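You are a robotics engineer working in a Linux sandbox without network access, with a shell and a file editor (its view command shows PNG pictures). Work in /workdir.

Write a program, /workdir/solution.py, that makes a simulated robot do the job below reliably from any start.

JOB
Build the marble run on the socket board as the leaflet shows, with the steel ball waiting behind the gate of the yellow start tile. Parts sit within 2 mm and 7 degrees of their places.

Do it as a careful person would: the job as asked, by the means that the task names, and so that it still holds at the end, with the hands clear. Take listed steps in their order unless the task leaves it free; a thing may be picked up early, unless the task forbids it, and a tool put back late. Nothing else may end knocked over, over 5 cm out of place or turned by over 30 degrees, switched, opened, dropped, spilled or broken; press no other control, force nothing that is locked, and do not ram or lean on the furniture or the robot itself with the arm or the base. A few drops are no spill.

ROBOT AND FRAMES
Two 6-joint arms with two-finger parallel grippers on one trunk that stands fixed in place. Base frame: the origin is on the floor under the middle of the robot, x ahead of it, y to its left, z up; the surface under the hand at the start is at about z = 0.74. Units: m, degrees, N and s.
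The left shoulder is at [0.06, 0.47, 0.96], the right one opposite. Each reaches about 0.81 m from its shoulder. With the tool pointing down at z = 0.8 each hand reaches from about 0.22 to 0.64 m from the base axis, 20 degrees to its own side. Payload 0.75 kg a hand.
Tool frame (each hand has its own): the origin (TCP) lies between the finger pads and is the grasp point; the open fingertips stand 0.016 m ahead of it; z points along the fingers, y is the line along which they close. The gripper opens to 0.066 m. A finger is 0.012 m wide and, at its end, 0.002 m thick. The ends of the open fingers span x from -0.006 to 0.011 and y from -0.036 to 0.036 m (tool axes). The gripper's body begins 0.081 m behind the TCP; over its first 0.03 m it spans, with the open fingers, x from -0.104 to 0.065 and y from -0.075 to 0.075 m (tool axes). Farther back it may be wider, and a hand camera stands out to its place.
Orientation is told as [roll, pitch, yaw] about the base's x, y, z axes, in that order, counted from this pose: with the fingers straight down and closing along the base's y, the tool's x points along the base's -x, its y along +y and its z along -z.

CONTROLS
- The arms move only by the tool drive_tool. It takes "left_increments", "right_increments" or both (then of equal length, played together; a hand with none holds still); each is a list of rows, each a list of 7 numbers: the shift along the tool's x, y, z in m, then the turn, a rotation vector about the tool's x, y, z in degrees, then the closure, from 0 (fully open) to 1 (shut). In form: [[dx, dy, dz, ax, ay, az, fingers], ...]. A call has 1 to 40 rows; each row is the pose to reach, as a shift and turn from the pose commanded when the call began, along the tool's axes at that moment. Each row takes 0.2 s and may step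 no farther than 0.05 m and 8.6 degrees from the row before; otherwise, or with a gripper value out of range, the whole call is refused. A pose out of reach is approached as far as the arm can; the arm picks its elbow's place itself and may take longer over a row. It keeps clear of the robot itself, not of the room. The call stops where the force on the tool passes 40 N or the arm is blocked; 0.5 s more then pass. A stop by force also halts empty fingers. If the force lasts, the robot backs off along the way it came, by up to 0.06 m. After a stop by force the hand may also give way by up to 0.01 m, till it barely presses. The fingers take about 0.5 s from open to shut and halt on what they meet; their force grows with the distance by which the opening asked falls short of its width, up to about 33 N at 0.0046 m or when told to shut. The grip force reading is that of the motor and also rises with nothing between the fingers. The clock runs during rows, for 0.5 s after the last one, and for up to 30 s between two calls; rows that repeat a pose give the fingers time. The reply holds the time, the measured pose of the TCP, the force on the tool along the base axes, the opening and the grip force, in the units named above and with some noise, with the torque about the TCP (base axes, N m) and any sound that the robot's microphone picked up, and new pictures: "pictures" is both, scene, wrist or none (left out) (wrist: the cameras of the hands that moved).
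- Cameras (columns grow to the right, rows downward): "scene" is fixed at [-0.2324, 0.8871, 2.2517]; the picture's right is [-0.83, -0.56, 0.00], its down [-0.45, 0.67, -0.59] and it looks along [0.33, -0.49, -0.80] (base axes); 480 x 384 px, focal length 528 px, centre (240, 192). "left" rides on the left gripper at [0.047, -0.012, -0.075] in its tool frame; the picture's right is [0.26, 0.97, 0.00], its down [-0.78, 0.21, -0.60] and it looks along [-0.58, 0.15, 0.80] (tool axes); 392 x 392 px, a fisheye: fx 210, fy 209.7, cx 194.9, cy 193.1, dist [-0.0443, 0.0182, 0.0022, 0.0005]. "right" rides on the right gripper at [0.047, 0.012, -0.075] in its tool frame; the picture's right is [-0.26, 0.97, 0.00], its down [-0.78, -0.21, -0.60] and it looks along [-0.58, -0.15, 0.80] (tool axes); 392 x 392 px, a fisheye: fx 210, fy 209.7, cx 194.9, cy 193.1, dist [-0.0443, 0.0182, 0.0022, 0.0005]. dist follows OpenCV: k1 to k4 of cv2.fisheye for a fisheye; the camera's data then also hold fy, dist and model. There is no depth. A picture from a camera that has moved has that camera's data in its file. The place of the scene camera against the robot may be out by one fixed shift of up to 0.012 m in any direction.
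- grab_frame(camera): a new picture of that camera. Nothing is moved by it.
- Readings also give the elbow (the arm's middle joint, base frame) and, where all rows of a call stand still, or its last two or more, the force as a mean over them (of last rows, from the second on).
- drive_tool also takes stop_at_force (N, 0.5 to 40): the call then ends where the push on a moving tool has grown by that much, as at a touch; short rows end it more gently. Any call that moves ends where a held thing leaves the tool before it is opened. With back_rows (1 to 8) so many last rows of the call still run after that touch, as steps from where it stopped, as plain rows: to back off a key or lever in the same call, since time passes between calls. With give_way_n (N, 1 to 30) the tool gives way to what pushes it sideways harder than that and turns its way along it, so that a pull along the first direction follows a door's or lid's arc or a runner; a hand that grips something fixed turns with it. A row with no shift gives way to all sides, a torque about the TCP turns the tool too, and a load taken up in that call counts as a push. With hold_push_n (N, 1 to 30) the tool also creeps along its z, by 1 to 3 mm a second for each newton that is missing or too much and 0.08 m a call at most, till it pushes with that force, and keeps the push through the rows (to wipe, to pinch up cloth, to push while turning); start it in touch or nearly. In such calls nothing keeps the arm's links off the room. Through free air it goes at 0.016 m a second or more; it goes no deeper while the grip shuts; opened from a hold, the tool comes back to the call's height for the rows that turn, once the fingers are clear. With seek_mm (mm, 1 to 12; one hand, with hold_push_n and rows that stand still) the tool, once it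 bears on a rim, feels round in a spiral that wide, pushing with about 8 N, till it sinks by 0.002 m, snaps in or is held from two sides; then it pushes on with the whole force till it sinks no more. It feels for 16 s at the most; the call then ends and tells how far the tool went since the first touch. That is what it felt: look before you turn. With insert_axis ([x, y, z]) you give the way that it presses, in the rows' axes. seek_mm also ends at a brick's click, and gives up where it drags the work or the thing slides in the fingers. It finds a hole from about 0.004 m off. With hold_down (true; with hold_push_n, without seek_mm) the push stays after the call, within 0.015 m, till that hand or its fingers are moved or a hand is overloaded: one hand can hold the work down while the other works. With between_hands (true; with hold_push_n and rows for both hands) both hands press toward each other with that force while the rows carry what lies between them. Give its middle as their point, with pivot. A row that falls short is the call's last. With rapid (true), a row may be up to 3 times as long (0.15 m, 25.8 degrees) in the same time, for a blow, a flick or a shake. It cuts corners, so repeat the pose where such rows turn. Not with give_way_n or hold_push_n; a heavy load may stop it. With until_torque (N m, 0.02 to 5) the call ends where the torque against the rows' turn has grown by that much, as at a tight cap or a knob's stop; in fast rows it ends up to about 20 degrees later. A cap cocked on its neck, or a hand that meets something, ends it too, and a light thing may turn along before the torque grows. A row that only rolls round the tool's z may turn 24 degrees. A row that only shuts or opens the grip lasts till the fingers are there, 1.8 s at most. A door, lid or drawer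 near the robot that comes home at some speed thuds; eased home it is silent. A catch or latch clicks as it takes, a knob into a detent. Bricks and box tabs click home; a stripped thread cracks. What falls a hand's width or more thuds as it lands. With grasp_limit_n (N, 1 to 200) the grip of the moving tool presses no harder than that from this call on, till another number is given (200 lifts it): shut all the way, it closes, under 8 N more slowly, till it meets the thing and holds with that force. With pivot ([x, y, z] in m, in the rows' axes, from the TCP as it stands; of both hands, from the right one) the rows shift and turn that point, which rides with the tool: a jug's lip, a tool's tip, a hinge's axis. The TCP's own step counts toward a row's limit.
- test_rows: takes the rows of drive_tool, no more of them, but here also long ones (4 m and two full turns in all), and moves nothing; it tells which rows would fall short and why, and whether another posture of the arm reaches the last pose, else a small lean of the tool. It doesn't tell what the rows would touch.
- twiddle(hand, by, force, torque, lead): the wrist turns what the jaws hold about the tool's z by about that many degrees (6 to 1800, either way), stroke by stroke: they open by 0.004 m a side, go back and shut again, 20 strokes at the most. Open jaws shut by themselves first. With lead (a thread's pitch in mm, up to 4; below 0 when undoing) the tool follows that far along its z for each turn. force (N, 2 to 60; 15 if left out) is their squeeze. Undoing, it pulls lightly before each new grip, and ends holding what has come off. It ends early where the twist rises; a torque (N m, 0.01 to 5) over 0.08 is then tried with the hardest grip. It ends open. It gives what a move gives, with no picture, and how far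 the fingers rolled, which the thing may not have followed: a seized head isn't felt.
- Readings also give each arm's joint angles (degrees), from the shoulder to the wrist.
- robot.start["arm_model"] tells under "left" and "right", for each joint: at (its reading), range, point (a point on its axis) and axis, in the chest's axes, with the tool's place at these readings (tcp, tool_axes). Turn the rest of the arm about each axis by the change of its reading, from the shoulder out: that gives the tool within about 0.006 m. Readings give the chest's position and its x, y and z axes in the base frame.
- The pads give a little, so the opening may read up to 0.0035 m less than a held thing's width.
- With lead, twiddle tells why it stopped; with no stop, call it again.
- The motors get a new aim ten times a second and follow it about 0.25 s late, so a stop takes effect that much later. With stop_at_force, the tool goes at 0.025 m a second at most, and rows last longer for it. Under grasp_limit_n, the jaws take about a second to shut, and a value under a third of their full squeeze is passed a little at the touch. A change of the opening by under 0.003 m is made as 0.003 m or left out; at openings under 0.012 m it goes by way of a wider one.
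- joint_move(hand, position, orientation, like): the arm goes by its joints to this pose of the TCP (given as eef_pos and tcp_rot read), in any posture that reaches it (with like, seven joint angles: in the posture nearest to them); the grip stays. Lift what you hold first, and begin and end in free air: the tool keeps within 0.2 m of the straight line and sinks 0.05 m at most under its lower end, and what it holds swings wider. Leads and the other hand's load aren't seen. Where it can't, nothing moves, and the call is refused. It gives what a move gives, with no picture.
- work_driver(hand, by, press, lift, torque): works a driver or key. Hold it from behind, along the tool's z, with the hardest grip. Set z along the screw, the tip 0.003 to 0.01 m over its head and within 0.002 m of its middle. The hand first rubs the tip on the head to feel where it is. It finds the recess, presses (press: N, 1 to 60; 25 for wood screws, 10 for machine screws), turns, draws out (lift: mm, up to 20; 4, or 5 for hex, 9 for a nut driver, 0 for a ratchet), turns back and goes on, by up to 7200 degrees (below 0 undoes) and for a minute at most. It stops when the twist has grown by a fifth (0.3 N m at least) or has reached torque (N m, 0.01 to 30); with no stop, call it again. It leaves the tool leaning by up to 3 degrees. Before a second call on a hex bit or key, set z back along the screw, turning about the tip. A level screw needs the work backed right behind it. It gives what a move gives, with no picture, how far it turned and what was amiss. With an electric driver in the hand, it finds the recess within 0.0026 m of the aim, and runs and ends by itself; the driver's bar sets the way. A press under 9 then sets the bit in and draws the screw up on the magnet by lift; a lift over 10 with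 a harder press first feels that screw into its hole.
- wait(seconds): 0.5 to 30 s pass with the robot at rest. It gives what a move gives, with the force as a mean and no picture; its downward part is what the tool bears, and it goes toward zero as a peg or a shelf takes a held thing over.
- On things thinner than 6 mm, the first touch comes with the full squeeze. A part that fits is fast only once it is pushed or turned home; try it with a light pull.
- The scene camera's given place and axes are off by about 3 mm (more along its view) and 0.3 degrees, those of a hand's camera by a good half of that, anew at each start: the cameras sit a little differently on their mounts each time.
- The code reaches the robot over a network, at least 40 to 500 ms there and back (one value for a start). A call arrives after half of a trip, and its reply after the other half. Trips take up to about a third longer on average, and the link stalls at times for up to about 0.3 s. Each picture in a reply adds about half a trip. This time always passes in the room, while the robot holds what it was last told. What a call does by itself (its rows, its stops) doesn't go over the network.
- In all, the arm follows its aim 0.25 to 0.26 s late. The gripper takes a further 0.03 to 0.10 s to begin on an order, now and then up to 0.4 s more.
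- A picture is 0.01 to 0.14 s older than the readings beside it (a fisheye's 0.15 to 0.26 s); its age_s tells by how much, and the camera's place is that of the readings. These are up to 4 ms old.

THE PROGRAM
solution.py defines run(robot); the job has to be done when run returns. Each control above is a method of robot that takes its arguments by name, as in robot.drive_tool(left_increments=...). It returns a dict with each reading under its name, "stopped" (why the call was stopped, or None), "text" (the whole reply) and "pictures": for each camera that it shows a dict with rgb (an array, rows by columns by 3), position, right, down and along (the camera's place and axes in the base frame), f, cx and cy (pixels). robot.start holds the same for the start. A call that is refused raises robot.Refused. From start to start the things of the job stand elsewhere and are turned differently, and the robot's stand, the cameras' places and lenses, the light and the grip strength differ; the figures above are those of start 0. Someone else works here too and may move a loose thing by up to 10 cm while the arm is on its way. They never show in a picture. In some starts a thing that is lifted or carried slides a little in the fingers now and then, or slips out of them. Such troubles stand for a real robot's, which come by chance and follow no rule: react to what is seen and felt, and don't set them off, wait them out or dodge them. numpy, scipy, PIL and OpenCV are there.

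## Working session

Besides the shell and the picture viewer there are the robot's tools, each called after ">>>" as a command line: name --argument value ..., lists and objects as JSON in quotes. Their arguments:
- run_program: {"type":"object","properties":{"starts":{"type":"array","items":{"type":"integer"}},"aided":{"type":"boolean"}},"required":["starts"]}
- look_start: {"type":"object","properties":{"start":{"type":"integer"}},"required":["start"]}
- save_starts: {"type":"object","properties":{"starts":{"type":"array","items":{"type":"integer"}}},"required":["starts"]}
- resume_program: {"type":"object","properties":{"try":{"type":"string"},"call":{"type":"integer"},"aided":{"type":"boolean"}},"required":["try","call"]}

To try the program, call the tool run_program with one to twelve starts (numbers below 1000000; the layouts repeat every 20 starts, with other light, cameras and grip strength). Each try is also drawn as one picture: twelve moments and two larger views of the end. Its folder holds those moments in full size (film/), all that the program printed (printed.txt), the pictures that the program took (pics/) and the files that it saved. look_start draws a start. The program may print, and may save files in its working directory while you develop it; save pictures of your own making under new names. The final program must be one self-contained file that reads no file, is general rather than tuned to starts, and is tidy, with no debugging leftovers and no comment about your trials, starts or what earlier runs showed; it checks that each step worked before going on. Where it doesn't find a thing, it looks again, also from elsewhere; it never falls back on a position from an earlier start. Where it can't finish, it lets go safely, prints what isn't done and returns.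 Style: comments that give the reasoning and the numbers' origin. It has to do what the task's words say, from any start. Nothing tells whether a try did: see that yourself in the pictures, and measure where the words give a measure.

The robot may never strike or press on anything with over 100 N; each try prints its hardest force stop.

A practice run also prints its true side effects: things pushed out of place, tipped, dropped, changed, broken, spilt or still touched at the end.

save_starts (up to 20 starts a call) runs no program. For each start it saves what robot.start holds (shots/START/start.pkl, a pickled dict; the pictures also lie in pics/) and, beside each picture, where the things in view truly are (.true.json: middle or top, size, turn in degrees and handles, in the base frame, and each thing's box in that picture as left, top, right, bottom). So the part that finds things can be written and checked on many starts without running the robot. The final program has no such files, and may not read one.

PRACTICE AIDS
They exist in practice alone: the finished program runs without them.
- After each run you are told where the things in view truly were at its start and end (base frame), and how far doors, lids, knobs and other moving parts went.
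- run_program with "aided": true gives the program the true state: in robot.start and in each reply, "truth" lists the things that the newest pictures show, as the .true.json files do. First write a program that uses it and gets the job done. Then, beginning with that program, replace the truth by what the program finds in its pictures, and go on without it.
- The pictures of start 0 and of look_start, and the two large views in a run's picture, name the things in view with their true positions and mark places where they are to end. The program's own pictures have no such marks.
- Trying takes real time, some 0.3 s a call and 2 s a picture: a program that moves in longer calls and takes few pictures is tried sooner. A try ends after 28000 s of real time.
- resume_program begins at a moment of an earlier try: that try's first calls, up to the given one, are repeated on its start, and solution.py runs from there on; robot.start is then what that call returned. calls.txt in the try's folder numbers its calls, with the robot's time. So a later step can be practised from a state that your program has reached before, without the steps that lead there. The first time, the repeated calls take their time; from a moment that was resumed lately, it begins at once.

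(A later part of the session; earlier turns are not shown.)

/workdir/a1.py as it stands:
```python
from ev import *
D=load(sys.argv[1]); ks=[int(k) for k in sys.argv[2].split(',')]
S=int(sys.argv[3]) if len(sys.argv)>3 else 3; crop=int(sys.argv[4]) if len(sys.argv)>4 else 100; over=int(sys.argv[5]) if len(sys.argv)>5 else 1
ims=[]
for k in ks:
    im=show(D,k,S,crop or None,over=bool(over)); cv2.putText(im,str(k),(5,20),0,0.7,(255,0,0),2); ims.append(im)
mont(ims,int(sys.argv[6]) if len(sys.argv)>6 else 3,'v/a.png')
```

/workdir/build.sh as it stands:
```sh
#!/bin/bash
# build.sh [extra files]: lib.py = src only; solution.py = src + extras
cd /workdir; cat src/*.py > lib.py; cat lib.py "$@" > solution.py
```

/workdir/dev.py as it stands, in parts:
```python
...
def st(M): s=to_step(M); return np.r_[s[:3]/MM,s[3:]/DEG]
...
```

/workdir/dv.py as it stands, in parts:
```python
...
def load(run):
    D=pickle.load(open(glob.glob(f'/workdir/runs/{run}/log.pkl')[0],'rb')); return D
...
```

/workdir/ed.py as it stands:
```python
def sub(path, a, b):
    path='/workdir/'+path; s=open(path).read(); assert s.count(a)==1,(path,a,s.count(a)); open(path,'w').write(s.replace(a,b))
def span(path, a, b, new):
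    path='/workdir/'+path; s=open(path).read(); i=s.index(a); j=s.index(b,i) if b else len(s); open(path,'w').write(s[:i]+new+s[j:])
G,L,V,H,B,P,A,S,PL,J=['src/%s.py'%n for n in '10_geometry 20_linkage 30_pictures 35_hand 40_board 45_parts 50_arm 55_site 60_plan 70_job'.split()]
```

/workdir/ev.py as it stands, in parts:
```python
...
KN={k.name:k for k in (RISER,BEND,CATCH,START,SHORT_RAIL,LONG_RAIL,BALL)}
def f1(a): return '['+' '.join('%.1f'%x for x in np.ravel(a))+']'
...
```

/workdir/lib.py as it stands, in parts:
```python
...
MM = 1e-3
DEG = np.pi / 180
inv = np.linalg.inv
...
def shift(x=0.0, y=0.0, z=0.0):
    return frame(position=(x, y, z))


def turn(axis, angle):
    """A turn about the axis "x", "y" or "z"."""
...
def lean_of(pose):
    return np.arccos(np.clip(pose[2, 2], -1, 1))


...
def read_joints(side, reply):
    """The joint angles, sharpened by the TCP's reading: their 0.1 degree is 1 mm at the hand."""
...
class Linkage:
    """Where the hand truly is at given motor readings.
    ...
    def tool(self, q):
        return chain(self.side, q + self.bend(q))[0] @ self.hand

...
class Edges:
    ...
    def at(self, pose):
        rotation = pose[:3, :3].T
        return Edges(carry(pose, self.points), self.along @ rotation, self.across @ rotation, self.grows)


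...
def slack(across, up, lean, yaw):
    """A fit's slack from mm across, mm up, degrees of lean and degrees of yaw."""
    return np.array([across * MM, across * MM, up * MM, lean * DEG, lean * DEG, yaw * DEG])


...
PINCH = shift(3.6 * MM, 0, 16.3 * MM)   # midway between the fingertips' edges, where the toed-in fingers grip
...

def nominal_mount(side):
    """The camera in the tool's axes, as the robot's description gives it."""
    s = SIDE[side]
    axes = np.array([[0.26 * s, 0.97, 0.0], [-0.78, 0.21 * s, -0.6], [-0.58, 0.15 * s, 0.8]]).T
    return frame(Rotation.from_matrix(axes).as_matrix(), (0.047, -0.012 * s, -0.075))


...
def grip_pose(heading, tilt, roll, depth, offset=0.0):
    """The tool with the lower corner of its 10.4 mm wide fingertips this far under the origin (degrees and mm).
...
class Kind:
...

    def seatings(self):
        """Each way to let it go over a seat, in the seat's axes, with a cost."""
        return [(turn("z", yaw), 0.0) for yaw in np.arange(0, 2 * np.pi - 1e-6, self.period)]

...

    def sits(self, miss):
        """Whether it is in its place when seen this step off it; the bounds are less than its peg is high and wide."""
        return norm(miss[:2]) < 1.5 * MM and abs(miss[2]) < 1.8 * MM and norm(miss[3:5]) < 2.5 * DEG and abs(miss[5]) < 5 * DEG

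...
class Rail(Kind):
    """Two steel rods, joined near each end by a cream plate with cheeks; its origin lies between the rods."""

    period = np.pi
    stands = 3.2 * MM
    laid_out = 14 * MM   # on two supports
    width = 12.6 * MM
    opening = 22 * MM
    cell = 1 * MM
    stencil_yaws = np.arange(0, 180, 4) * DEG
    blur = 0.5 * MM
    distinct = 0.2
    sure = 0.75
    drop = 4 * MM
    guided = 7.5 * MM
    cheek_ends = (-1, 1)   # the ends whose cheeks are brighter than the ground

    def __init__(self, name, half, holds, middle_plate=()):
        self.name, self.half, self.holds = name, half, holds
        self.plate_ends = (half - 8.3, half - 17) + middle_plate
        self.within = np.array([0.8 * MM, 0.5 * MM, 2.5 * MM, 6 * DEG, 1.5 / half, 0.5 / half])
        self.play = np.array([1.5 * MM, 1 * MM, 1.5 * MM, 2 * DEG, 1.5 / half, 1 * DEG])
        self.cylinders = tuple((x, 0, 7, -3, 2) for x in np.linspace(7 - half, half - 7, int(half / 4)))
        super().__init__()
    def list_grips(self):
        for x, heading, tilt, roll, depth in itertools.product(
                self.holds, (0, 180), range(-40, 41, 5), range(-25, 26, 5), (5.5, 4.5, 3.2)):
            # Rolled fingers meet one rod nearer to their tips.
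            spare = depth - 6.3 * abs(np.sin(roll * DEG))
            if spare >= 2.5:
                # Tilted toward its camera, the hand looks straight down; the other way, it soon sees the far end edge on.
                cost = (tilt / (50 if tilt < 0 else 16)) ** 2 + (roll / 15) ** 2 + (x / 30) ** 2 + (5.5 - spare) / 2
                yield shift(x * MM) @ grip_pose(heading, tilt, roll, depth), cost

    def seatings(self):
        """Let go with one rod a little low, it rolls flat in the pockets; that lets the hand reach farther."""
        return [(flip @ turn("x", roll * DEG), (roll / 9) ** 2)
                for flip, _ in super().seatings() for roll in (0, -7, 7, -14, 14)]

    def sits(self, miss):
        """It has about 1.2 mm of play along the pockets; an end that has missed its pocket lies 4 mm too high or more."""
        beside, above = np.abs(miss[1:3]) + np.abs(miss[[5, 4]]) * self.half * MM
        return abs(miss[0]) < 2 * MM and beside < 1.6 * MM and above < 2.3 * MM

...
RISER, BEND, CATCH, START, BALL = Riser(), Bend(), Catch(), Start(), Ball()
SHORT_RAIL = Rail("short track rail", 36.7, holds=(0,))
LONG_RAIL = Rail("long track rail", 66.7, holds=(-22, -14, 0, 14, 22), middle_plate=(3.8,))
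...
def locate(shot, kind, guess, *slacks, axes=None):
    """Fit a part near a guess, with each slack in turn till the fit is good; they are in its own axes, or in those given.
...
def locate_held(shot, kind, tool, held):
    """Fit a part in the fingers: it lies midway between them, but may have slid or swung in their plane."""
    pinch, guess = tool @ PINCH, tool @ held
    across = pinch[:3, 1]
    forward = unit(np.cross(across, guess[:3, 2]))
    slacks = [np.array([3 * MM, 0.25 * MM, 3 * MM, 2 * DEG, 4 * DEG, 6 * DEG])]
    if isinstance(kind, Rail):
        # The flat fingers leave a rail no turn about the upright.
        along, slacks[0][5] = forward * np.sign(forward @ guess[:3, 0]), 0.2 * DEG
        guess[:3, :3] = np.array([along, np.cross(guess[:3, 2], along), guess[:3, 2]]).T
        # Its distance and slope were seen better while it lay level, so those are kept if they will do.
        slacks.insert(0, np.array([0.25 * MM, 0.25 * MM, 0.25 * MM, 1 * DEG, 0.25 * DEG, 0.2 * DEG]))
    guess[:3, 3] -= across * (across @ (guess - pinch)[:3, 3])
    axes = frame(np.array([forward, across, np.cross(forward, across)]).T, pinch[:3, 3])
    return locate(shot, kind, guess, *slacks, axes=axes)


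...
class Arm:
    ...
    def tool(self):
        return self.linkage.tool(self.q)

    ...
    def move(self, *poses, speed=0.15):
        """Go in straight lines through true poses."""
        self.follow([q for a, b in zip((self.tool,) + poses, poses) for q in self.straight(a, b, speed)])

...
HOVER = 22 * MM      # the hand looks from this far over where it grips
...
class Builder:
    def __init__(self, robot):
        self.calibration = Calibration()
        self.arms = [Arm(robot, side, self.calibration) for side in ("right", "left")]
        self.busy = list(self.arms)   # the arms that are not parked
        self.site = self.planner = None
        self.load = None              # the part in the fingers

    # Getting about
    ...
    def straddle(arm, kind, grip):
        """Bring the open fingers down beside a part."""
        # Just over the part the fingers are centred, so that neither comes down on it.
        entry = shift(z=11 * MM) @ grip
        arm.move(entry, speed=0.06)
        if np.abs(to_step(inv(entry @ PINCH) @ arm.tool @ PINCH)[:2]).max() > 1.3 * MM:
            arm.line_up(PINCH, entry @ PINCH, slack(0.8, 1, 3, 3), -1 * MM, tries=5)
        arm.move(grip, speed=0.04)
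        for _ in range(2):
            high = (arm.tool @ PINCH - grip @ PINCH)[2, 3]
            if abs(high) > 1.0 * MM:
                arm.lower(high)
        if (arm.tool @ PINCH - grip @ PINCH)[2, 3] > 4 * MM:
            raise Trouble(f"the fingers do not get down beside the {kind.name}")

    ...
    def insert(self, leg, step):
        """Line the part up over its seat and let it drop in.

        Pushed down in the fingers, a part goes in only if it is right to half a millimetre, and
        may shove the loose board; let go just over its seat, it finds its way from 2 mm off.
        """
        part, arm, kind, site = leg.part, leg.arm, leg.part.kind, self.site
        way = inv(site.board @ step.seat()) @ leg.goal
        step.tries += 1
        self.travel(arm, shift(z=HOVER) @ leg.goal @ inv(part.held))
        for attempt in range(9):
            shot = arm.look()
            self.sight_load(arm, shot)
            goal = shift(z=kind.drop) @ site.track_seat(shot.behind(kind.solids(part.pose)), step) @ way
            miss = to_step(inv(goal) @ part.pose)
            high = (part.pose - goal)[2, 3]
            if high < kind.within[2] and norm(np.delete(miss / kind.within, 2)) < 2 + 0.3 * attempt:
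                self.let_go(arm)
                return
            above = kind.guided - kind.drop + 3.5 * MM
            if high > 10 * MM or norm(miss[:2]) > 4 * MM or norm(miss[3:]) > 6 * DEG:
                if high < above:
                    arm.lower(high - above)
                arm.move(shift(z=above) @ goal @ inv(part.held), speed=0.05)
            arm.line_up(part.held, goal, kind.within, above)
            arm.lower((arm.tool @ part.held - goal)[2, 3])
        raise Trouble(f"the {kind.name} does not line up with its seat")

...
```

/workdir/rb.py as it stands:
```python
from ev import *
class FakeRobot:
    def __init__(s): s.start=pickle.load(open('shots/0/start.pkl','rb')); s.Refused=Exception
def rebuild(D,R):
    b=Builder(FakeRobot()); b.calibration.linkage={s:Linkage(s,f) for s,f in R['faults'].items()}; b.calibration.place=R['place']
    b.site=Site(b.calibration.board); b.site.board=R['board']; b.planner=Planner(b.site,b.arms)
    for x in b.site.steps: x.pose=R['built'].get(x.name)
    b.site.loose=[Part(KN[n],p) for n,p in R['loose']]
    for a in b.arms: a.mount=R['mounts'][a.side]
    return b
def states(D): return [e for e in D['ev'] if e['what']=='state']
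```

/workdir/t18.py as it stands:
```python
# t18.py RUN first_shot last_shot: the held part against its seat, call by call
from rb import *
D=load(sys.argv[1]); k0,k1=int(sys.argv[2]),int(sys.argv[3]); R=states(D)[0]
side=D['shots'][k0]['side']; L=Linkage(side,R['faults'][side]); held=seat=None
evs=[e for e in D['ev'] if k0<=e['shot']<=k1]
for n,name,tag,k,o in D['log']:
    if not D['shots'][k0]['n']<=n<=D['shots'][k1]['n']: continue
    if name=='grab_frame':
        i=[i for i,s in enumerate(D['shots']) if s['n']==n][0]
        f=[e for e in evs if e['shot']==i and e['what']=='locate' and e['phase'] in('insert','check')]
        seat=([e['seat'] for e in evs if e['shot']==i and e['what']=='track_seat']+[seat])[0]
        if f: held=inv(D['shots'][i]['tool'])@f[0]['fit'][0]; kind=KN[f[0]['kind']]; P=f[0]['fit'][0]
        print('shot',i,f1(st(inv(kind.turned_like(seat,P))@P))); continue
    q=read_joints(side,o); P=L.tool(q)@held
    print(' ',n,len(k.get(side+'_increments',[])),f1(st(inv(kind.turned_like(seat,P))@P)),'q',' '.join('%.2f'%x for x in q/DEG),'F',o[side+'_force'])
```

View /workdir/v/a.png

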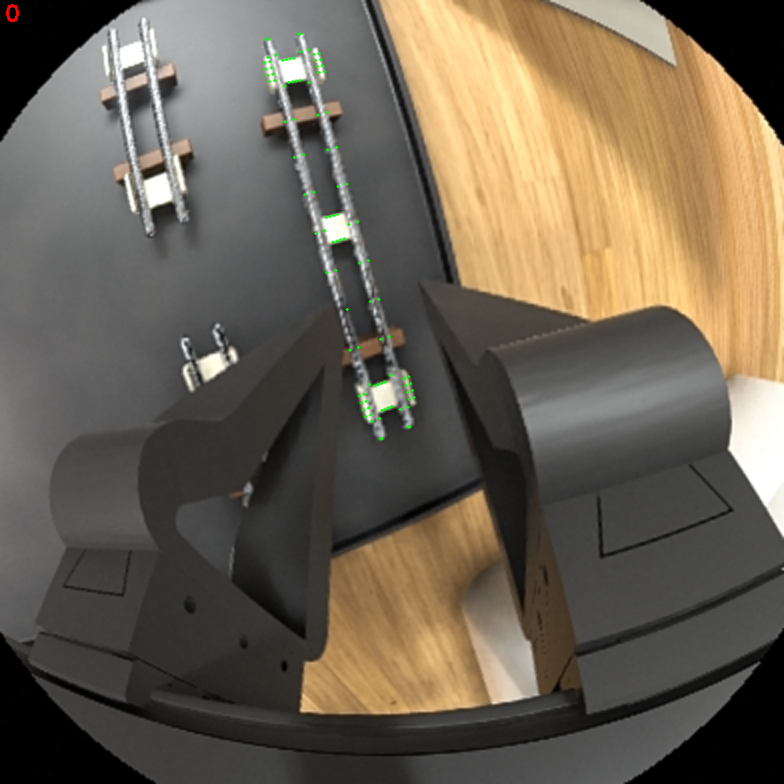

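```bash
cd /workdir; export OMP_NUM_THREADS=1 OPENBLAS_NUM_THREADS=1; python3 - <<'E'
from rb import *
D=load('018_start74'); R=states(D)[0]; L=Linkage('right',R['faults']['right'])
e=[e for e in D['ev'] if e['what']=='approach'][0]; P=e['pose']
print('board',f1(st(R['board'])),'want pinch',f1(st(e['grip']@PINCH))[:20])
for n,name,tag,k,o in D['log']:
    if 340<=n<=348 and name=='drive_tool':
        T=L.tool(read_joints('right',o)); print(n,'pinch in rail',f1((inv(P)@T@PINCH)[:3,3]*1e3),'rail in pinch',f1((inv(T@PINCH)@P)[:3,3]*1e3))
s=mk(D['shots'][0])
for up in (1.5,5,20):
    f=locate(s,LONG_RAIL,P,slack(3,up,0.5,3)); print(up,f.matched,f.shown,f1(st(f.pose)), f1(np.sqrt(np.diag(inv(f.information)))*np.r_[[1e3]*3,[57.3]*3]))
D=load('017_start74')
for e in D['ev']:
    if e['what']=='locate' and e['kind']==LONG_RAIL.name and e['shot']<98: print(e['shot'],e['phase'],f1(st(e['fit'][0])),e['fit'][2:])
    if e['what']=='locate' and e['phase']=='approach' and e['shot']<98 and 'tile' in e['kind']: print(e['shot'],e['kind'],f1(st(e['fit'][0])),e['fit'][2:])
E
```

```text
board [554.1 3.8 757.0 0.0 0.1 -86.7] want pinch [-20.9 -1.8 -3.8 153
340 pinch in rail [-23.2 0.2 19.7] rail in pinch [17.8 -8.3 23.3]
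342 pinch in rail [-20.6 -0.4 6.9] rail in pinch [18.3 -3.3 11.2]
343 pinch in rail [-20.4 -0.7 7.2] rail in pinch [18.1 -3.7 11.3]
344 pinch in rail [-20.7 -2.0 7.9] rail in pinch [18.4 -5.1 11.4]
345 pinch in rail [-19.3 -4.4 6.7] rail in pinch [17.6 -6.9 8.9]
346 pinch in rail [-19.4 -1.2 -2.9] rail in pinch [19.6 0.1 2.1]
347 pinch in rail [-19.2 -1.7 -2.6] rail in pinch [19.3 -0.5 2.1]
348 pinch in rail [-18.9 -1.7 -2.5] rail in pinch [19.0 -0.5 2.2]
1.5 90 103 [623.5 -336.4 756.2 0.1 0.1 87.6] [0.1 0.1 0.1 1.0 0.3 0.1]
5 90 103 [623.5 -336.4 756.2 0.1 0.1 87.6] [0.1 0.1 0.1 1.0 0.3 0.1]
20 90 103 [623.5 -336.4 756.2 0.1 0.1 87.6] [0.1 0.1 0.1 1.0 0.3 0.1]
64 scan [621.4 -336.6 756.6 -0.4 -0.3 87.6] (90, 104)
66 white bend tile [511.7 -278.6 748.3 -0.1 -0.3 72.7] (88, 88)
71 white bend tile [510.8 -386.8 748.8 -0.1 0.2 7.6] (77, 77)
74 white bend tile [411.4 -3.6 744.0 0.3 0.1 30.0] (85, 85)
83 orange catch tile [417.1 -274.5 747.8 0.0 0.0 -127.4] (74, 76)
88 yellow start tile [413.0 -382.5 748.1 0.1 -0.5 -17.4] (101, 104)
91 yellow start tile [411.0 -5.2 742.8 -0.3 0.3 60.3] (92, 98)
96 approach [624.6 -336.5 755.5 0.2 -0.8 88.0] (63, 78)
97 pick [623.0 -336.3 776.4 1.5 0.5 88.6] (58, 77)
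```

```bash
cd /workdir; export OMP_NUM_THREADS=1 OPENBLAS_NUM_THREADS=1; cat > /tmp/e.py <<'E'
from ed import *
sub(P,'''range(-40, 41, 5), range(-25, 26, 5), (5.5, 4.5, 3.2)):''','''range(-40, 41, 5), range(-15, 16, 5), (5.5, 4.5, 3.2)):''')
sub(P,'''(roll / 15) ** 2 + (x / 30) ** 2''','''(roll / 9) ** 2 + (x / 30) ** 2''')
sub(P,'''    opening = 22 * MM
''','''    opening = 27 * MM
''')
sub(P,'''    guided = 7.5 * MM
''','''    guided = 7 * MM
''')
span(P,'''        """Let go with one rod a little low''','''    def sits(self, miss):
        """It has about''','''        """Let go with one rod low and over its place, it rolls flat in the pockets; that lets the hand reach farther."""
        return [(flip @ shift(y=-np.sign(roll) * 5 * MM * (1 - np.cos(roll))) @ turn("x", roll), (roll / (16 * DEG)) ** 2)
                for flip, _ in super().seatings() for roll in np.arange(-30, 31, 6) * DEG]

''')
sub(J,'''            above = kind.guided - kind.drop + 3.5 * MM
''','')
sub(J,'''        step.tries += 1
''','''        above = kind.guided + kind.width / 2 * np.sin(lean_of(way)) - kind.drop + 3.5 * MM
        step.tries += 1
''')
E
python3 /tmp/e.py; ./build.sh dev.py resume.py; timeout 550 python3 t26.py 0,1,2,3,7,10,14,17,6
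```

```text
 0 23 R-39r6 /0.9 L-23r11/1.1 -> R-39r6  F1.7 0s | 34 R +9r0 /0.0 L-39r34/5.1 -> R +9r0  F0.5 0s
 1 23 R-38r17/1.9 L-43r34/4.7 -> R-38r17 F3.0 0s | 34 R +9r0 /0.0      -      -> R +9r0  F0.5 0s
 2 23 R+44r28/4.9 L-43r34/4.5 -> R-38r30 F6.6 1s | 34 R+19r0 /0.2      -      -> R+14r0  F0.9 0s
 3 23      -      L-26r17/1.4 -> R-25r0  r9.0 1s | 34 R-39r0 /0.3 L-36r28/2.7 -> R-34r0  F0.9 0s
 7 23 R-38r17/1.5 L-26r17/1.3 -> R-38r17 F2.5 0s | 34 R +9r0 /0.0 L-43r38/5.6 -> R +9r0  F0.5 0s
10 23 R-37r23/4.2 L-26r17/1.3 -> R-37r24 F5.2 1s | 34 R+14r0 /0.1 L-44r44/7.3 -> R+14r0  F0.6 0s
14 23 R+44r28/4.5 L-43r34/4.2 -> R-37r29 F5.7 1s | 34 R+14r0 /0.2      -      -> R+14r0  F0.7 0s
17 23 R-39r0 /0.2 L-29r28/3.5 -> R-30r6  F0.8 0s | 34 R -9r0 /0.0 L+46r39/7.0 -> R +9r0  F0.5 0s
 6 23 R-33r11/1.1 L -9r0 /0.0 -> R-33r12 F2.1 0s | 34      -      L -9r0 /0.0 -> R -5r0  r6.5 0s
```

>>> resume_program --try "017_start74" --call 332

```text
start 74: the program ran to its end; ended at 648 s after 39 calls; force stops 0; side effects: none; picture: runs/019_start74/film.png
truly, at the start (base frame, m): socket board middle [0.548, 0.007, 0.748], turned -86.0 degrees; teal riser middle [0.402, 0.359, 0.75], turned -83.0 degrees; teal riser middle [0.404, 0.287, 0.75], turned 22.0 degrees; teal riser middle [0.474, 0.359, 0.75], turned -70.0 degrees; teal riser middle [0.474, 0.271, 0.75], turned -87.0 degrees; teal riser middle [0.546, 0.359, 0.75], turned -106.0 degrees; teal riser middle [0.546, 0.271, 0.75], turned -78.0 degrees; teal riser middle [0.618, 0.359, 0.75], turned -95.0 degrees; teal riser middle [0.618, 0.271, 0.75], turned -66.0 degrees; yellow start tile middle [0.408, -0.381, 0.754], turned -17.0 degrees; white bend tile middle [0.506, -0.276, 0.751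], turned 73.0 degrees; white bend tile middle [0.506, -0.384, 0.751], turned 8.0 degrees; orange catch tile middle [0.412, -0.273, 0.751], turned -127.0 degrees; short track rail middle [0.573, -0.281, 0.754], turned -92.0 degrees; long track rail middle [0.618, -0.334, 0.754], turned -92.0 degrees; short track rail middle [0.57, -0.384, 0.754], turned -92.0 degrees
truly, at the end (base frame, m): socket board middle [0.548, 0.007, 0.748], turned -86.0 degrees; teal riser middle [0.486, 0.153, 0.79], turned -86.0 degrees; teal riser middle [0.605, -0.08, 0.76], turned 94.0 degrees; teal riser middle [0.486, 0.153, 0.76], turned -147.0 degrees; teal riser middle [0.486, 0.153, 0.77], turned -147.0 degrees; teal riser middle [0.486, 0.153, 0.78], turned -87.0 degrees; teal riser middle [0.594, 0.1, 0.77], turned -86.0 degrees; teal riser middle [0.594, 0.1, 0.76], turned -86.0 degrees; yellow start tile middle [0.486, 0.153, 0.803], turned -26.0 degrees; white bend tile middle [0.605, -0.08, 0.77], turned 34.0 degrees; white bend tile middle [0.594, 0.1, 0.79], turned 93.0 degrees; orange catch tile middle [0.506, -0.146, 0.76], turned -146.0 degrees; short track rail middle [0.573, -0.281, 0.754], turned -92.0 degrees; long track rail middle [0.6, 0.011, 0.781], turned -86.0 degrees; short track rail middle [0.57, -0.384, 0.754], turned -92.0 degrees; tile tray middle [0.506, -0.33, 0.746], turned -92.0 degrees
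truly, parts that move: blue release key slides from 0 (shut) to 5 (open) mm: -0 at the start, -0 to -0 on the way, -0 at the end
Trouble: no arm can take the long track rail to its place
Not done: the rail from tower 2 to 3; the rail from tower 3 to 4; the rail from tower 1 to 2; the ball behind the gate
clock 648 calls 371 shots 7
```

```bash
cd /workdir; export OMP_NUM_THREADS=1 OPENBLAS_NUM_THREADS=1; python3 ev.py 019_start74 '2 to 3' | cut -c1-1800; python3 t18.py 019_start74 2 6 | cut -c1-130; python3 a1.py 019_start74 2,4,5,6 2 0 1 2
```

```text
== the rail from tower 2 to 3 t=583: #0 appr 81/104 [0.4 -2.1 -0.4 0.0 -0.3 0.0]; 
  LEG R16 final c5.5 n=341; #1 pick 67/91 [0.2 -0.1 0.8 0.0 -0.0 -0.8]; gap 11.9 held[-1.2 -0.2 -0.5 -0.2 0.2 -0.8]
   #2 inse 69/90 [-0.2 -0.1 0.6 0.3 -0.0 -0.7]; B 190/192; #2 trac 34/34 [-0.0 -0.1 0.0 0.0 -0.0 -0.3]; #2 trac 41/41 [-0.0 -0.1 0.1 -0.0 0.0 0.1]; LU1; #3 inse 63/90 [-0.0 -0.2 0.2 0.3 0.1 -0.5]; B 162/177; #3 trac 22/23 [0.0 -0.1 -0.0 -0.0 -0.0 0.7]; #3 trac 49/51 [0.0 -0.1 0.1 -0.0 0.0 -0.2]; LU4; #4 inse 58/90 [0.4 -0.3 -0.1 0.4 0.4 -0.3]; B 123/125; #4 trac 17/19 [0.0 -0.1 0.0 0.0 -0.0 -0.0]; #4 trac 48/50 [-0.0 0.1 0.0 -0.0 0.0 -0.1]; LU2; #5 inse 64/90 [0.0 -0.2 0.1 0.8 0.2 -0.2]; B 151/170; #5 trac 20/22 [0.0 -0.1 0.0 -0.0 -0.0 -0.0]; #5 trac 47/49 [-0.0 -0.1 0.1 -0.0 0.0 0.1]; B 251/277; #6 trac 41/61 [-0.2 -0.1 -0.0 -0.0 -0.0 0.2]; #6 trac 78/79 [0.2 -0.0 0.1 -0.1 -0.0 0.1]; #6 chec 71/92 [-1.5 0.1 0.5 1.9 -0.2 0.2]; CHECK True [-1.5 0.1 0.5 1.9 -0.2 0.2] TROUBLE(n=367) no arm can take the long track rail to its place;
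shot 2 [2.7 1.0 24.8 -23.8 -0.3 0.1]
  351 4 [1.8 -0.3 13.4 -24.2 -0.2 -0.1] q 39.11 63.49 42.93 4.38 37.43 119.02 F [1.6, 1.1, -1.9]
  352 3 [4.5 -2.4 16.4 -24.9 -1.0 -0.1] q 39.11 63.46 42.89 4.82 36.48 118.76 F [-5.2, -4.6, -1.9]
  353 6 [2.1 -0.1 6.7 -24.2 -0.7 -0.0] q 39.09 64.22 42.94 5.14 36.45 118.45 F [-7.2, -6.1, 0.2]
shot 3 [2.6 -0.2 6.9 -23.9 -0.4 0.2]
  355 4 [4.0 -1.6 9.7 -24.2 -0.7 0.2] q 39.09 64.21 42.56 5.16 36.46 118.43 F [-4.7, -4.1, -2.4]
  356 5 [7.4 -3.7 18.4 -24.8 -1.5 0.2] q 39.04 63.63 42.43 5.70 36.22 118.03 F [13.7, 11.5, -1.8]
  357 3 [8.4 -4.1 21.8 -25.0 -1.9 0.1] q 38.99 63.20 42.87 6.15 35.78 117.80 F [18.0, 13.4, -1.8]
  358 3 [3.7 -1.8 15.0 -24.4 -1.1 -0.2] q 38.99 63.19 43.85 5.40 35.74 118.55 F [7.6, 6.4, -1.2]
  359 5 [0.9 -0.1 4.8 -23.8 -0.5 -0.2] q 39.02 64.14 43.59 5.18 35.89 118.72 F [-15.1, -13.7, 0.1]
shot 4 [1.0 -0.6 5.3 -23.4 -0.1 -0.2]
  361 5 [3.2 -3.3 13.6 -24.2 -0.5 -0.2] q 39.01 63.55 43.46 4.87 35.75 118.93 F [4.5, 3.4, -2.0]
  362 3 [4.1 -1.2 12.9 -23.6 -0.7 0.0] q 39.00 63.57 43.40 5.83 36.20 118.14 F [-6.7, -5.7, -1.7]
  363 5 [2.0 0.3 5.6 -23.1 -0.3 0.0] q 39.00 64.22 43.26 5.81 36.36 118.13 F [0.4, 0.2, 0.2]
shot 5 [2.3 0.7 5.4 -22.3 0.0 0.2]
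  365 2 [2.9 0.0 7.5 -22.3 0.1 0.3] q 38.99 64.27 42.67 5.70 36.95 118.12 F [-16.1, -13.5, 0.1]
  366 5 [6.1 -0.5 29.8 -22.5 -0.0 0.4] q 38.92 62.03 42.84 5.60 38.82 118.23 F [10.3, 7.2, -2.3]
shot 6 [-1.5 0.1 0.5 1.9 -0.2 0.2]
```

View /workdir/v/a.png

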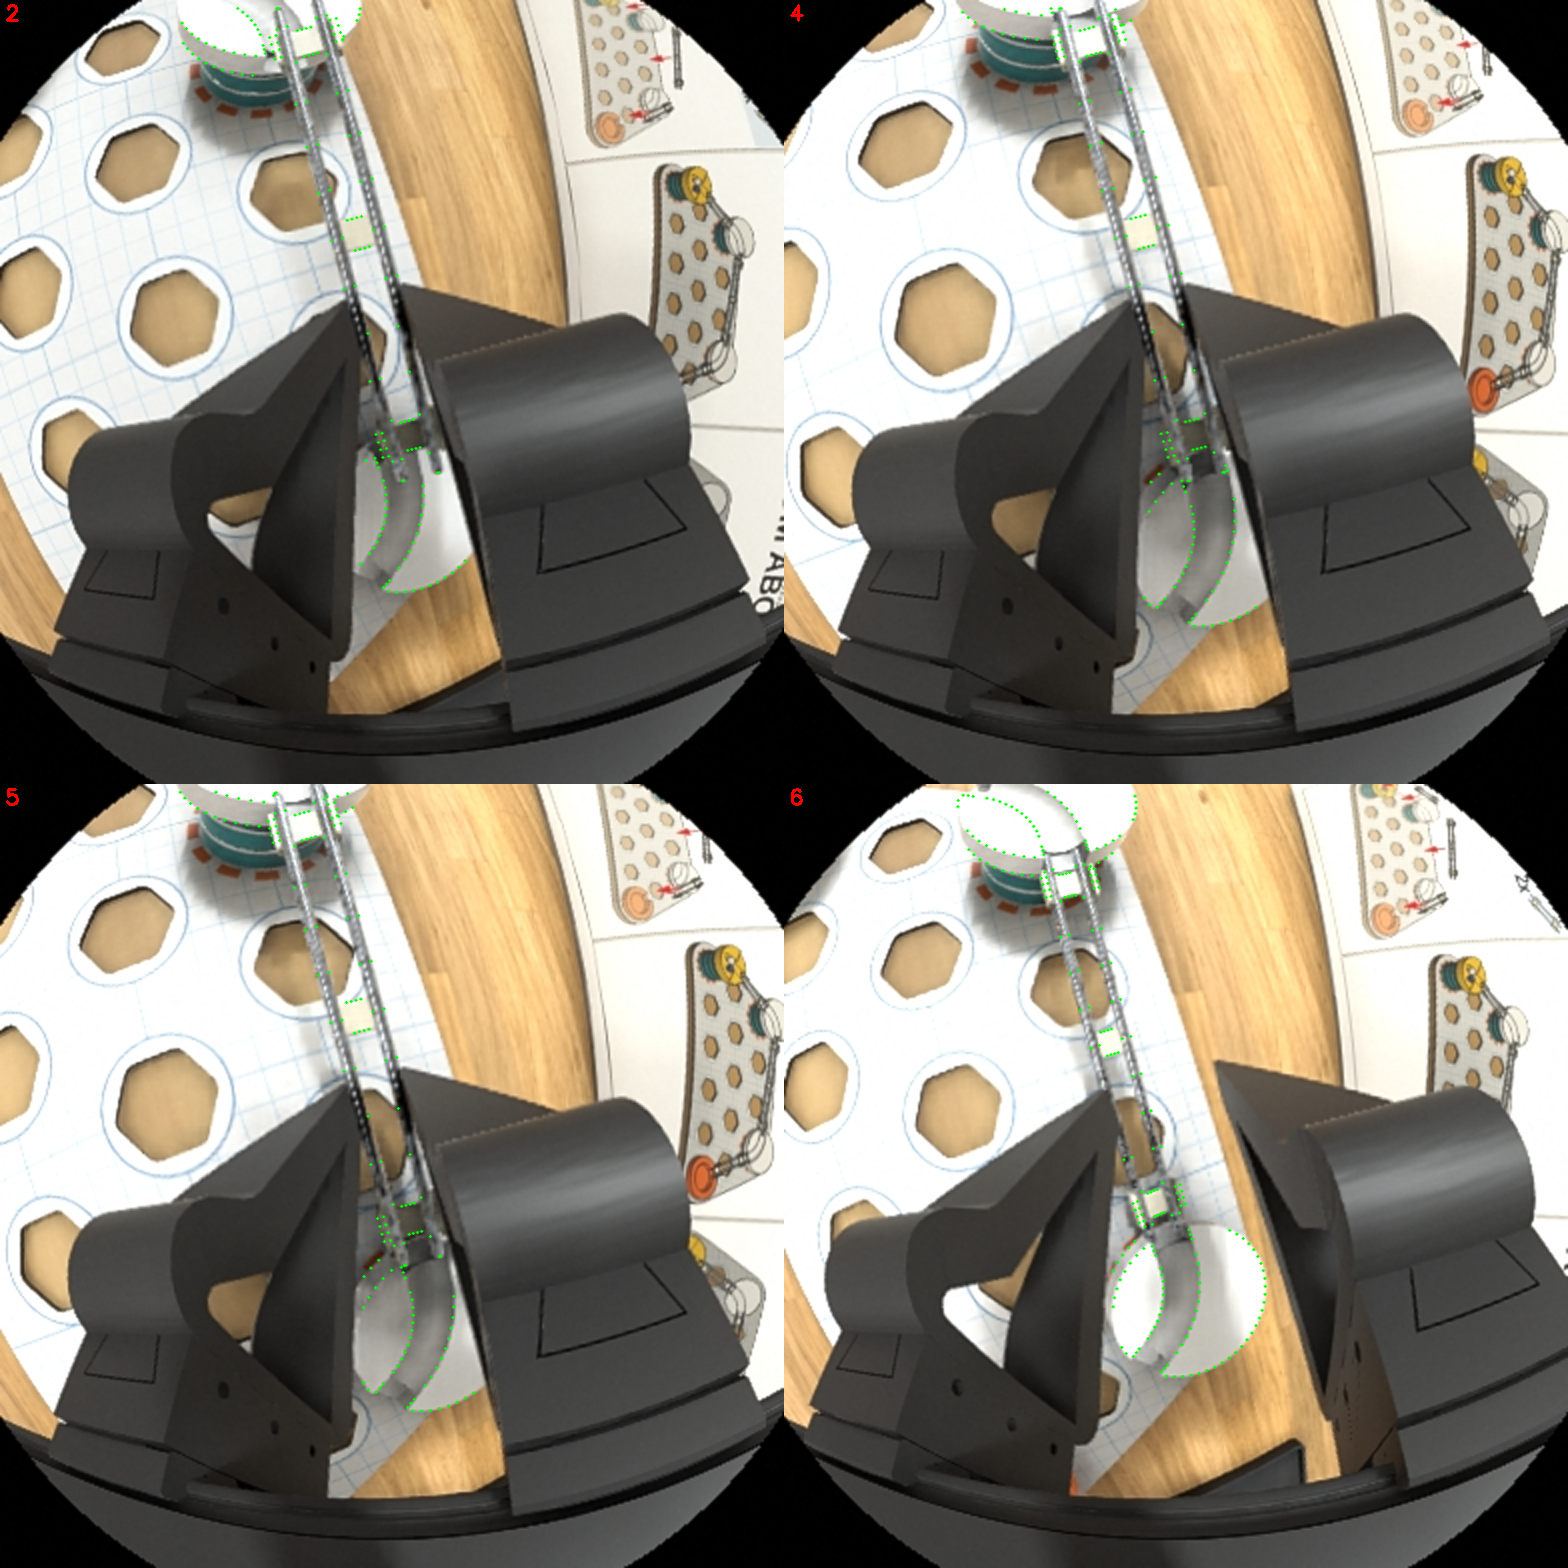

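```bash
cd /workdir; export OMP_NUM_THREADS=1 OPENBLAS_NUM_THREADS=1; cat > t27.py <<'E'
# held rails: yaw and offset against the fingers' plane, with a loose prior
from rb import *
for r in sys.argv[1:]:
    D=load(r); last=None
    for e in D['ev']:
        if e['what']=='locate' and 'rail' in e['kind'] and e['phase'] in('pick','insert','put_down'):
            S=D['shots'][e['shot']]; s=mk(S); kind=KN[e['kind']]; ax=e['kw']['axes']
            f=locate(s,kind,e['guess'],np.array([1*MM,0.6*MM,1*MM,1.5*DEG,1*DEG,1.5*DEG]),axes=ax)
            pin=S['tool']@PINCH; H=inv(pin)@f.pose; d=H[:3,0]*np.sign(H[0,0]); t=-H[0,3]/d[0]; at=H[:3,3]+t*d
            if e['phase']=='pick': print('\n',r[:11],e['kind'][:5],S['side'][0],'tilt%+3.0f'%np.degrees(np.arctan2(d[2],d[0])),end=': ')
            print('%+.1f°%+.1f(%d%%)'%(np.degrees(np.arcsin(d[1])),at[1]*1e3,100*f.matched/max(1,f.shown)),end=' ',flush=True)
E
timeout 500 python3 t27.py 019_start74 017_start74 017_start67 017_start63 017_start61 016_start46 015_start47 014_start25 013_start25; python3 - <<'E'
from rb import *
D=load('019_start74')
for e in D['ev']:
    if e['what']=='locate' and e['shot'] in(5,6): print(e['shot'],e['kind'],f1(st(e['fit'][0])))
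E
```

```text
 019_start74 long  r tilt+16: +0.6°+0.1(82%) +0.7°-0.0(77%) +0.4°+0.0(70%) +0.3°+0.1(64%) -0.0°+0.2(71%) 
 017_start74 long  r tilt-29: -0.4°-0.6(74%) +0.1°+0.1(80%) +0.4°+0.1(69%) -0.0°+0.5(60%) -0.1°+0.3(59%) +0.7°+0.6(50%) +0.4°+0.1(68%) +0.5°+0.3(81%) 
 017_start67 long  r tilt-31: +0.6°+0.1(69%) +0.2°-0.0(77%) -0.9°-0.4(58%) -0.8°-0.4(66%) +0.0°-0.1(87%) 
 017_start67 long  r tilt-29: +1.6°+0.3(41%) 
 017_start63 short r tilt-25: -0.1°+0.3(83%) +0.5°+0.1(65%) +0.1°+0.1(78%) +0.1°+0.0(73%) -0.3°+0.1(78%) 
 017_start63 long  r tilt-20: +0.3°-0.0(71%) +0.2°+0.0(86%) 
 017_start63 long  l tilt-25: -0.1°-0.2(80%) +0.0°-0.3(69%) -0.6°-0.1(57%) -0.6°-0.2(64%) -0.6°-0.3(61%) 
 017_start63 short r tilt-20: -0.0°+0.1(81%) +0.1°+0.2(81%) 
 017_start63 short l tilt-10: +0.2°-0.4(85%) -0.9°+0.3(56%) -0.1°-0.1(67%) 
 017_start61 long  r tilt-30: +0.1°+0.0(70%) -0.2°+0.4(85%) -0.7°+0.5(72%) -2.1°-0.8(41%) 
 015_start47 long  r tilt-31: +0.1°+0.2(73%) -0.2°+0.2(89%) -0.7°+0.6(65%) +0.2°+0.2(58%) -0.3°+0.3(60%) -0.1°+0.0(69%) 
 015_start47 short r tilt +1: -0.2°+0.4(87%) -0.0°+0.1(69%) -0.2°+0.1(79%) -0.2°+0.0(82%) 
 015_start47 short r tilt +1: +0.1°+0.2(82%) -0.1°-0.2(88%) 
 015_start47 short l tilt-10: -0.3°-0.1(90%) -1.4°+0.4(68%) -0.4°-0.0(71%) 
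 013_start25 short l tilt -6: -0.0°+0.3(80%) -0.1°+0.3(63%) +0.3°+0.2(76%) +0.1°+0.2(71%) 
 013_start25 short r tilt -0: -2.8°+1.1(76%) -0.0°-0.2(70%) -0.3°+0.1(70%) -0.2°+0.1(77%) 5 long track rail [605.5 8.8 787.1 -10.0 -24.8 90.3]
5 white bend tile [601.3 98.2 786.9 0.0 -0.0 92.6]
5 white bend tile [611.5 -83.2 766.9 -0.0 0.0 33.4]
6 white bend tile [601.4 98.2 786.7 -0.1 -0.1 92.8]
6 white bend tile [611.9 -82.8 766.9 -0.1 -0.1 33.6]
6 long track rail [606.4 9.2 782.1 8.1 5.4 -86.4]
```

```bash
cd /workdir; export OMP_NUM_THREADS=1 OPENBLAS_NUM_THREADS=1; cat > /tmp/e.py <<'E'
from ed import *
span(P,'''        for x, heading, tilt, roll, depth in itertools.product(
                self.holds''','''    def seatings(self):
        """Let go with one''','''        # Rolled fingers meet one rod nearer to their tips, so they have to go deeper.
        rolls = [(roll, depth) for roll in range(-30, 31, 5) for depth in ((8.5,) if abs(roll) > 15 else (5.5, 4.5, 3.2))]
        for x, heading, tilt, (roll, depth) in itertools.product(self.holds, (0, 180), range(-40, 41, 5), rolls):
            spare = depth - 6.3 * abs(np.sin(roll * DEG))
            if spare >= 2.5:
                # Tilted toward its camera, the hand looks straight down; the other way, it soon sees the far end edge on.
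                cost = (tilt / (50 if tilt < 0 else 16)) ** 2 + (roll / 9) ** 2 + (x / 30) ** 2 + (5.5 - spare) / 2
                yield shift(x * MM) @ grip_pose(heading, tilt, roll, depth), cost

''')
sub(P,'''        # The flat fingers leave a rail no turn about the upright.
        along, slacks[0][5] = forward * np.sign(forward @ guess[:3, 0]), 0.2 * DEG''','''        # The flat fingers leave a rail hardly any turn about the upright.
        along, slacks[0][5] = forward * np.sign(forward @ guess[:3, 0]), 0.35 * DEG''')
sub(P,'''1 * DEG, 0.25 * DEG, 0.2 * DEG]))''','''1 * DEG, 0.25 * DEG, 0.35 * DEG]))''')
sub(H,'''def nominal_mount(side):''','''def drawn_back(tool, height):
    """The tool raised within the plane of its fingers, so that they slide past what lies between them."""
    way = np.array([0, 0, 1]) - tool[2, 1] * tool[:3, 1]
    return shift(*way * height / way[2]) @ tool


def nominal_mount(side):''')
sub(J,'''        entry = shift(z=11 * MM) @ grip
''','''        entry = drawn_back(grip, 11 * MM)
''')
sub(J,'''        self.load = None
        arm.move(shift(z=HOVER) @ arm.tool, speed=0.05)''','''        self.load = None
        arm.move(drawn_back(arm.tool, HOVER), speed=0.05)''')
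E
python3 /tmp/e.py; ./build.sh dev.py resume.py; timeout 550 python3 t26.py 1,2,14; python3 -c "
from lib import *
print(len(LONG_RAIL.grips),len(SHORT_RAIL.grips),len(BEND.grips),len(RISER.grips))"
```

```text
 1 23 R-38r17/1.9 L-43r34/4.7 -> R-38r17 F3.0 0s | 34 R +9r0 /0.0      -      -> R +9r0  F0.5 0s
 2 23 R+44r28/4.9 L-43r34/4.5 -> R-38r30 F6.6 1s | 34 R+19r0 /0.2      -      -> R+14r0  F0.9 0s
14 23 R+44r28/4.5 L-42r32/3.9 -> R-37r29 F5.7 1s | 34 R+14r0 /0.2      -      -> R+14r0  F0.7 0s
3910 782 280 720
```

>>> resume_program --try "017_start74" --call 332

```text
start 74: the program ran to its end; ended at 666 s after 43 calls; force stops 0; side effects: none; picture: runs/020_start74/film.png
truly, at the start (base frame, m): socket board middle [0.548, 0.007, 0.748], turned -86.0 degrees; teal riser middle [0.402, 0.359, 0.75], turned -83.0 degrees; teal riser middle [0.404, 0.287, 0.75], turned 22.0 degrees; teal riser middle [0.474, 0.359, 0.75], turned -70.0 degrees; teal riser middle [0.474, 0.271, 0.75], turned -87.0 degrees; teal riser middle [0.546, 0.359, 0.75], turned -106.0 degrees; teal riser middle [0.546, 0.271, 0.75], turned -78.0 degrees; teal riser middle [0.618, 0.359, 0.75], turned -95.0 degrees; teal riser middle [0.618, 0.271, 0.75], turned -66.0 degrees; yellow start tile middle [0.408, -0.381, 0.754], turned -17.0 degrees; white bend tile middle [0.506, -0.276, 0.751], turned 73.0 degrees; white bend tile middle [0.506, -0.384, 0.751], turned 8.0 degrees; orange catch tile middle [0.412, -0.273, 0.751], turned -127.0 degrees; short track rail middle [0.573, -0.281, 0.754], turned -92.0 degrees; long track rail middle [0.618, -0.334, 0.754], turned -92.0 degrees; short track rail middle [0.57, -0.384, 0.754], turned -92.0 degrees
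truly, at the end (base frame, m): socket board middle [0.548, 0.007, 0.748], turned -86.0 degrees; teal riser middle [0.486, 0.153, 0.79], turned -86.0 degrees; teal riser middle [0.486, 0.153, 0.76], turned -147.0 degrees; teal riser middle [0.486, 0.153, 0.77], turned -147.0 degrees; teal riser middle [0.594, 0.1, 0.78], turned -88.0 degrees; teal riser middle [0.486, 0.153, 0.78], turned -87.0 degrees; teal riser middle [0.594, 0.1, 0.77], turned -87.0 degrees; teal riser middle [0.594, 0.1, 0.76], turned -86.0 degrees; yellow start tile middle [0.486, 0.153, 0.803], turned -26.0 degrees; white bend tile middle [0.605, -0.08, 0.77], turned 41.0 degrees; white bend tile middle [0.594, 0.1, 0.79], turned 89.0 degrees; orange catch tile middle [0.506, -0.146, 0.76], turned -146.0 degrees; short track rail middle [0.573, -0.281, 0.754], turned -92.0 degrees; long track rail middle [0.605, 0.01, 0.784], turned -88.0 degrees; short track rail middle [0.57, -0.384, 0.754], turned -92.0 degrees; tile tray middle [0.506, -0.33, 0.746], turned -92.0 degrees
truly, parts that move: blue release key slides from 0 (shut) to 5 (open) mm: -0 at the start, -0 to -0 on the way, -0 at the end
Trouble: the fingers missed the long track rail
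Not done: the rail from tower 2 to 3; the rail from tower 3 to 4; the rail from tower 1 to 2; the ball behind the gate
clock 666 calls 375 shots 7
```

```bash
cd /workdir; export OMP_NUM_THREADS=1 OPENBLAS_NUM_THREADS=1; python3 ev.py 020_start74 '2 to 3' | cut -c1-1800; python3 t18.py 020_start74 2 5 | cut -c1-130; python3 - <<'E'
from rb import *
D=load('020_start74'); R=states(D)[0]; L=Linkage('right',R['faults']['right'])
e=[e for e in D['ev'] if e['what']=='approach'][-1]; P=e['pose']
print('want pinch',f1((e['grip']@PINCH)[:3,3]*1e3), f1(st(P)))
for n,name,tag,k,o in D['log']:
    if n>=e['n']-2 and name=='drive_tool':
        q=read_joints('right',o); T=L.tool(q); print(n,len(k['right_increments']),'pinch in rail',f1((inv(P)@T@PINCH)[:3,3]*1e3),'rail in pinch',f1((inv(T@PINCH)@P)[:3,3]*1e3),f1(q/DEG),o['right_force'],o['right_finger_gap'])
E
python3 a1.py 020_start74 4,5,6 2 0 1 3
```

```text
== the rail from tower 2 to 3 t=583: #0 appr 87/104 [0.3 -2.1 -0.4 -0.1 -0.3 -0.0]; 
  LEG R16 final c5.5 n=341; #1 pick 76/88 [0.4 0.0 1.3 -1.4 0.4 -0.0]; gap 12.2 held[-0.3 0.0 1.0 -1.6 0.4 -0.0]
   #2 inse 64/88 [-0.4 -0.0 0.3 -0.0 -0.3 -0.2]; B 192/196; #2 trac 32/33 [-0.0 -0.1 -0.0 0.0 -0.0 -0.2]; #2 trac 43/43 [0.0 -0.1 0.1 -0.0 0.0 -0.1]; LU3; #3 inse 70/88 [0.2 -0.1 -0.4 -0.1 0.4 -0.1]; B 149/162; #3 trac 12/13 [0.1 -0.1 0.0 0.0 0.0 0.0]; #3 trac 47/49 [-0.0 0.0 0.1 -0.0 0.0 -0.5]; B 269/284; #4 trac 42/45 [-0.1 -0.1 0.0 -0.0 -0.0 0.1]; #4 trac 68/70 [0.1 -0.1 0.1 -0.0 -0.0 -0.2]; #4 chec 66/96 [-1.6 -0.2 0.7 1.4 -0.9 -0.5]; CHECK True [-1.6 -0.2 0.7 1.4 -0.9 -0.5] #5 appr 69/93 [0.7 -0.7 0.2 -0.0 -0.8 0.1]; #6 appr 60/85 [0.0 0.3 0.9 -0.1 0.5 0.5]; 
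  LEG R44 final c16.4 n=368; TROUBLE(n=371) the fingers missed the long track rail;
shot 2 [3.5 4.3 23.6 -24.0 -0.5 -0.0]
  350 4 [1.4 0.5 13.8 -24.2 -0.1 -0.2] q 38.78 64.57 40.35 5.62 40.46 118.81 F [17.6, 13.7, -1.4]
  351 3 [3.3 -0.6 15.5 -24.6 -0.5 -0.1] q 38.80 64.58 40.24 5.82 39.94 118.55 F [-12.2, -8.7, -2.2]
  352 3 [5.5 -3.3 19.7 -25.4 -1.1 -0.0] q 38.78 64.57 39.83 5.90 39.44 118.41 F [3.6, 1.2, -0.4]
  353 3 [4.6 -2.0 17.9 -25.0 -0.8 -0.0] q 38.79 64.55 40.06 5.89 39.66 118.44 F [-11.1, -9.4, -1.6]
  354 6 [0.9 0.6 4.2 -24.1 -0.2 -0.0] q 38.79 65.72 39.94 6.02 39.68 118.33 F [-14.0, -11.3, 0.7]
shot 3 [1.3 0.3 3.9 -24.4 0.3 -0.0]
  356 2 [1.5 0.1 4.3 -24.4 0.3 -0.0] q 38.79 65.72 39.85 6.00 39.75 118.35 F [-10.0, -8.4, -0.3]
  357 5 [4.6 12.3 24.3 -24.5 0.3 -0.1] q 39.51 60.31 46.78 5.43 38.16 119.36 F [6.4, 5.2, -3.0]
shot 4 [-1.6 -0.2 0.7 1.4 -0.9 -0.5]
  359 5 [-13.6 -0.9 79.4 1.6 -0.7 -0.6] q 39.56 54.17 43.47 4.40 47.28 120.75 F [-6.8, -5.5, -2.7]
  360 0 [-376.1 302.3 194.3 -39.3 12.5 -80.8] q 12.68 -9.06 120.66 -0.31 70.07 -0.65 F [11.4, 3.6, -1.0]
  361 0 [-377.3 303.2 194.3 -39.2 12.5 -80.4] q 12.47 -9.13 120.78 -0.27 70.15 -1.26 F [10.3, 3.1, -0.6]
  362 0 [-377.6 304.4 194.2 -39.1 12.6 -80.4] q 12.43 -9.25 120.96 -0.26 70.22 -1.29 F [8.7, 2.0, -1.9]
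shot 5 [-377.6 304.4 194.2 -39.1 12.6 -80.4]
want pinch [19.1 3.2 -5.5] [606.1 8.1 782.7 6.3 6.8 -86.3]
367 22 pinch in rail [14.5 1.6 15.6] rail in pinch [-7.9 9.2 17.6] [37.5 60.8 49.3 21.8 30.3 -77.2] [-14.0, -8.4, -0.5] 0.027
369 3 pinch in rail [16.4 -2.3 6.1] rail in pinch [-12.1 1.1 12.8] [37.5 60.7 51.9 25.1 27.7 -80.7] [10.6, 6.4, -2.0] 0.027
370 4 pinch in rail [20.9 3.4 -5.4] rail in pinch [-21.7 0.2 3.0] [37.0 63.0 49.2 24.8 28.4 -80.8] [4.7, 2.9, -1.1] 0.027
371 2 pinch in rail [20.1 4.1 -4.5] rail in pinch [-20.7 1.3 3.2] [37.0 63.0 49.3 25.5 28.1 -81.4] [14.2, 10.5, 0.1] 0.0022
372 2 pinch in rail [20.4 3.8 -4.7] rail in pinch [-20.9 0.9 3.3] [37.0 63.0 49.3 25.4 28.2 -81.4] [-0.2, 1.0, -2.9] 0.0122
373 6 pinch in rail [6.5 3.8 97.5] rail in pinch [28.8 52.8 77.1] [37.0 53.5 47.9 18.3 38.0 -73.2] [16.8, 10.1, 1.4] 0.0122
```

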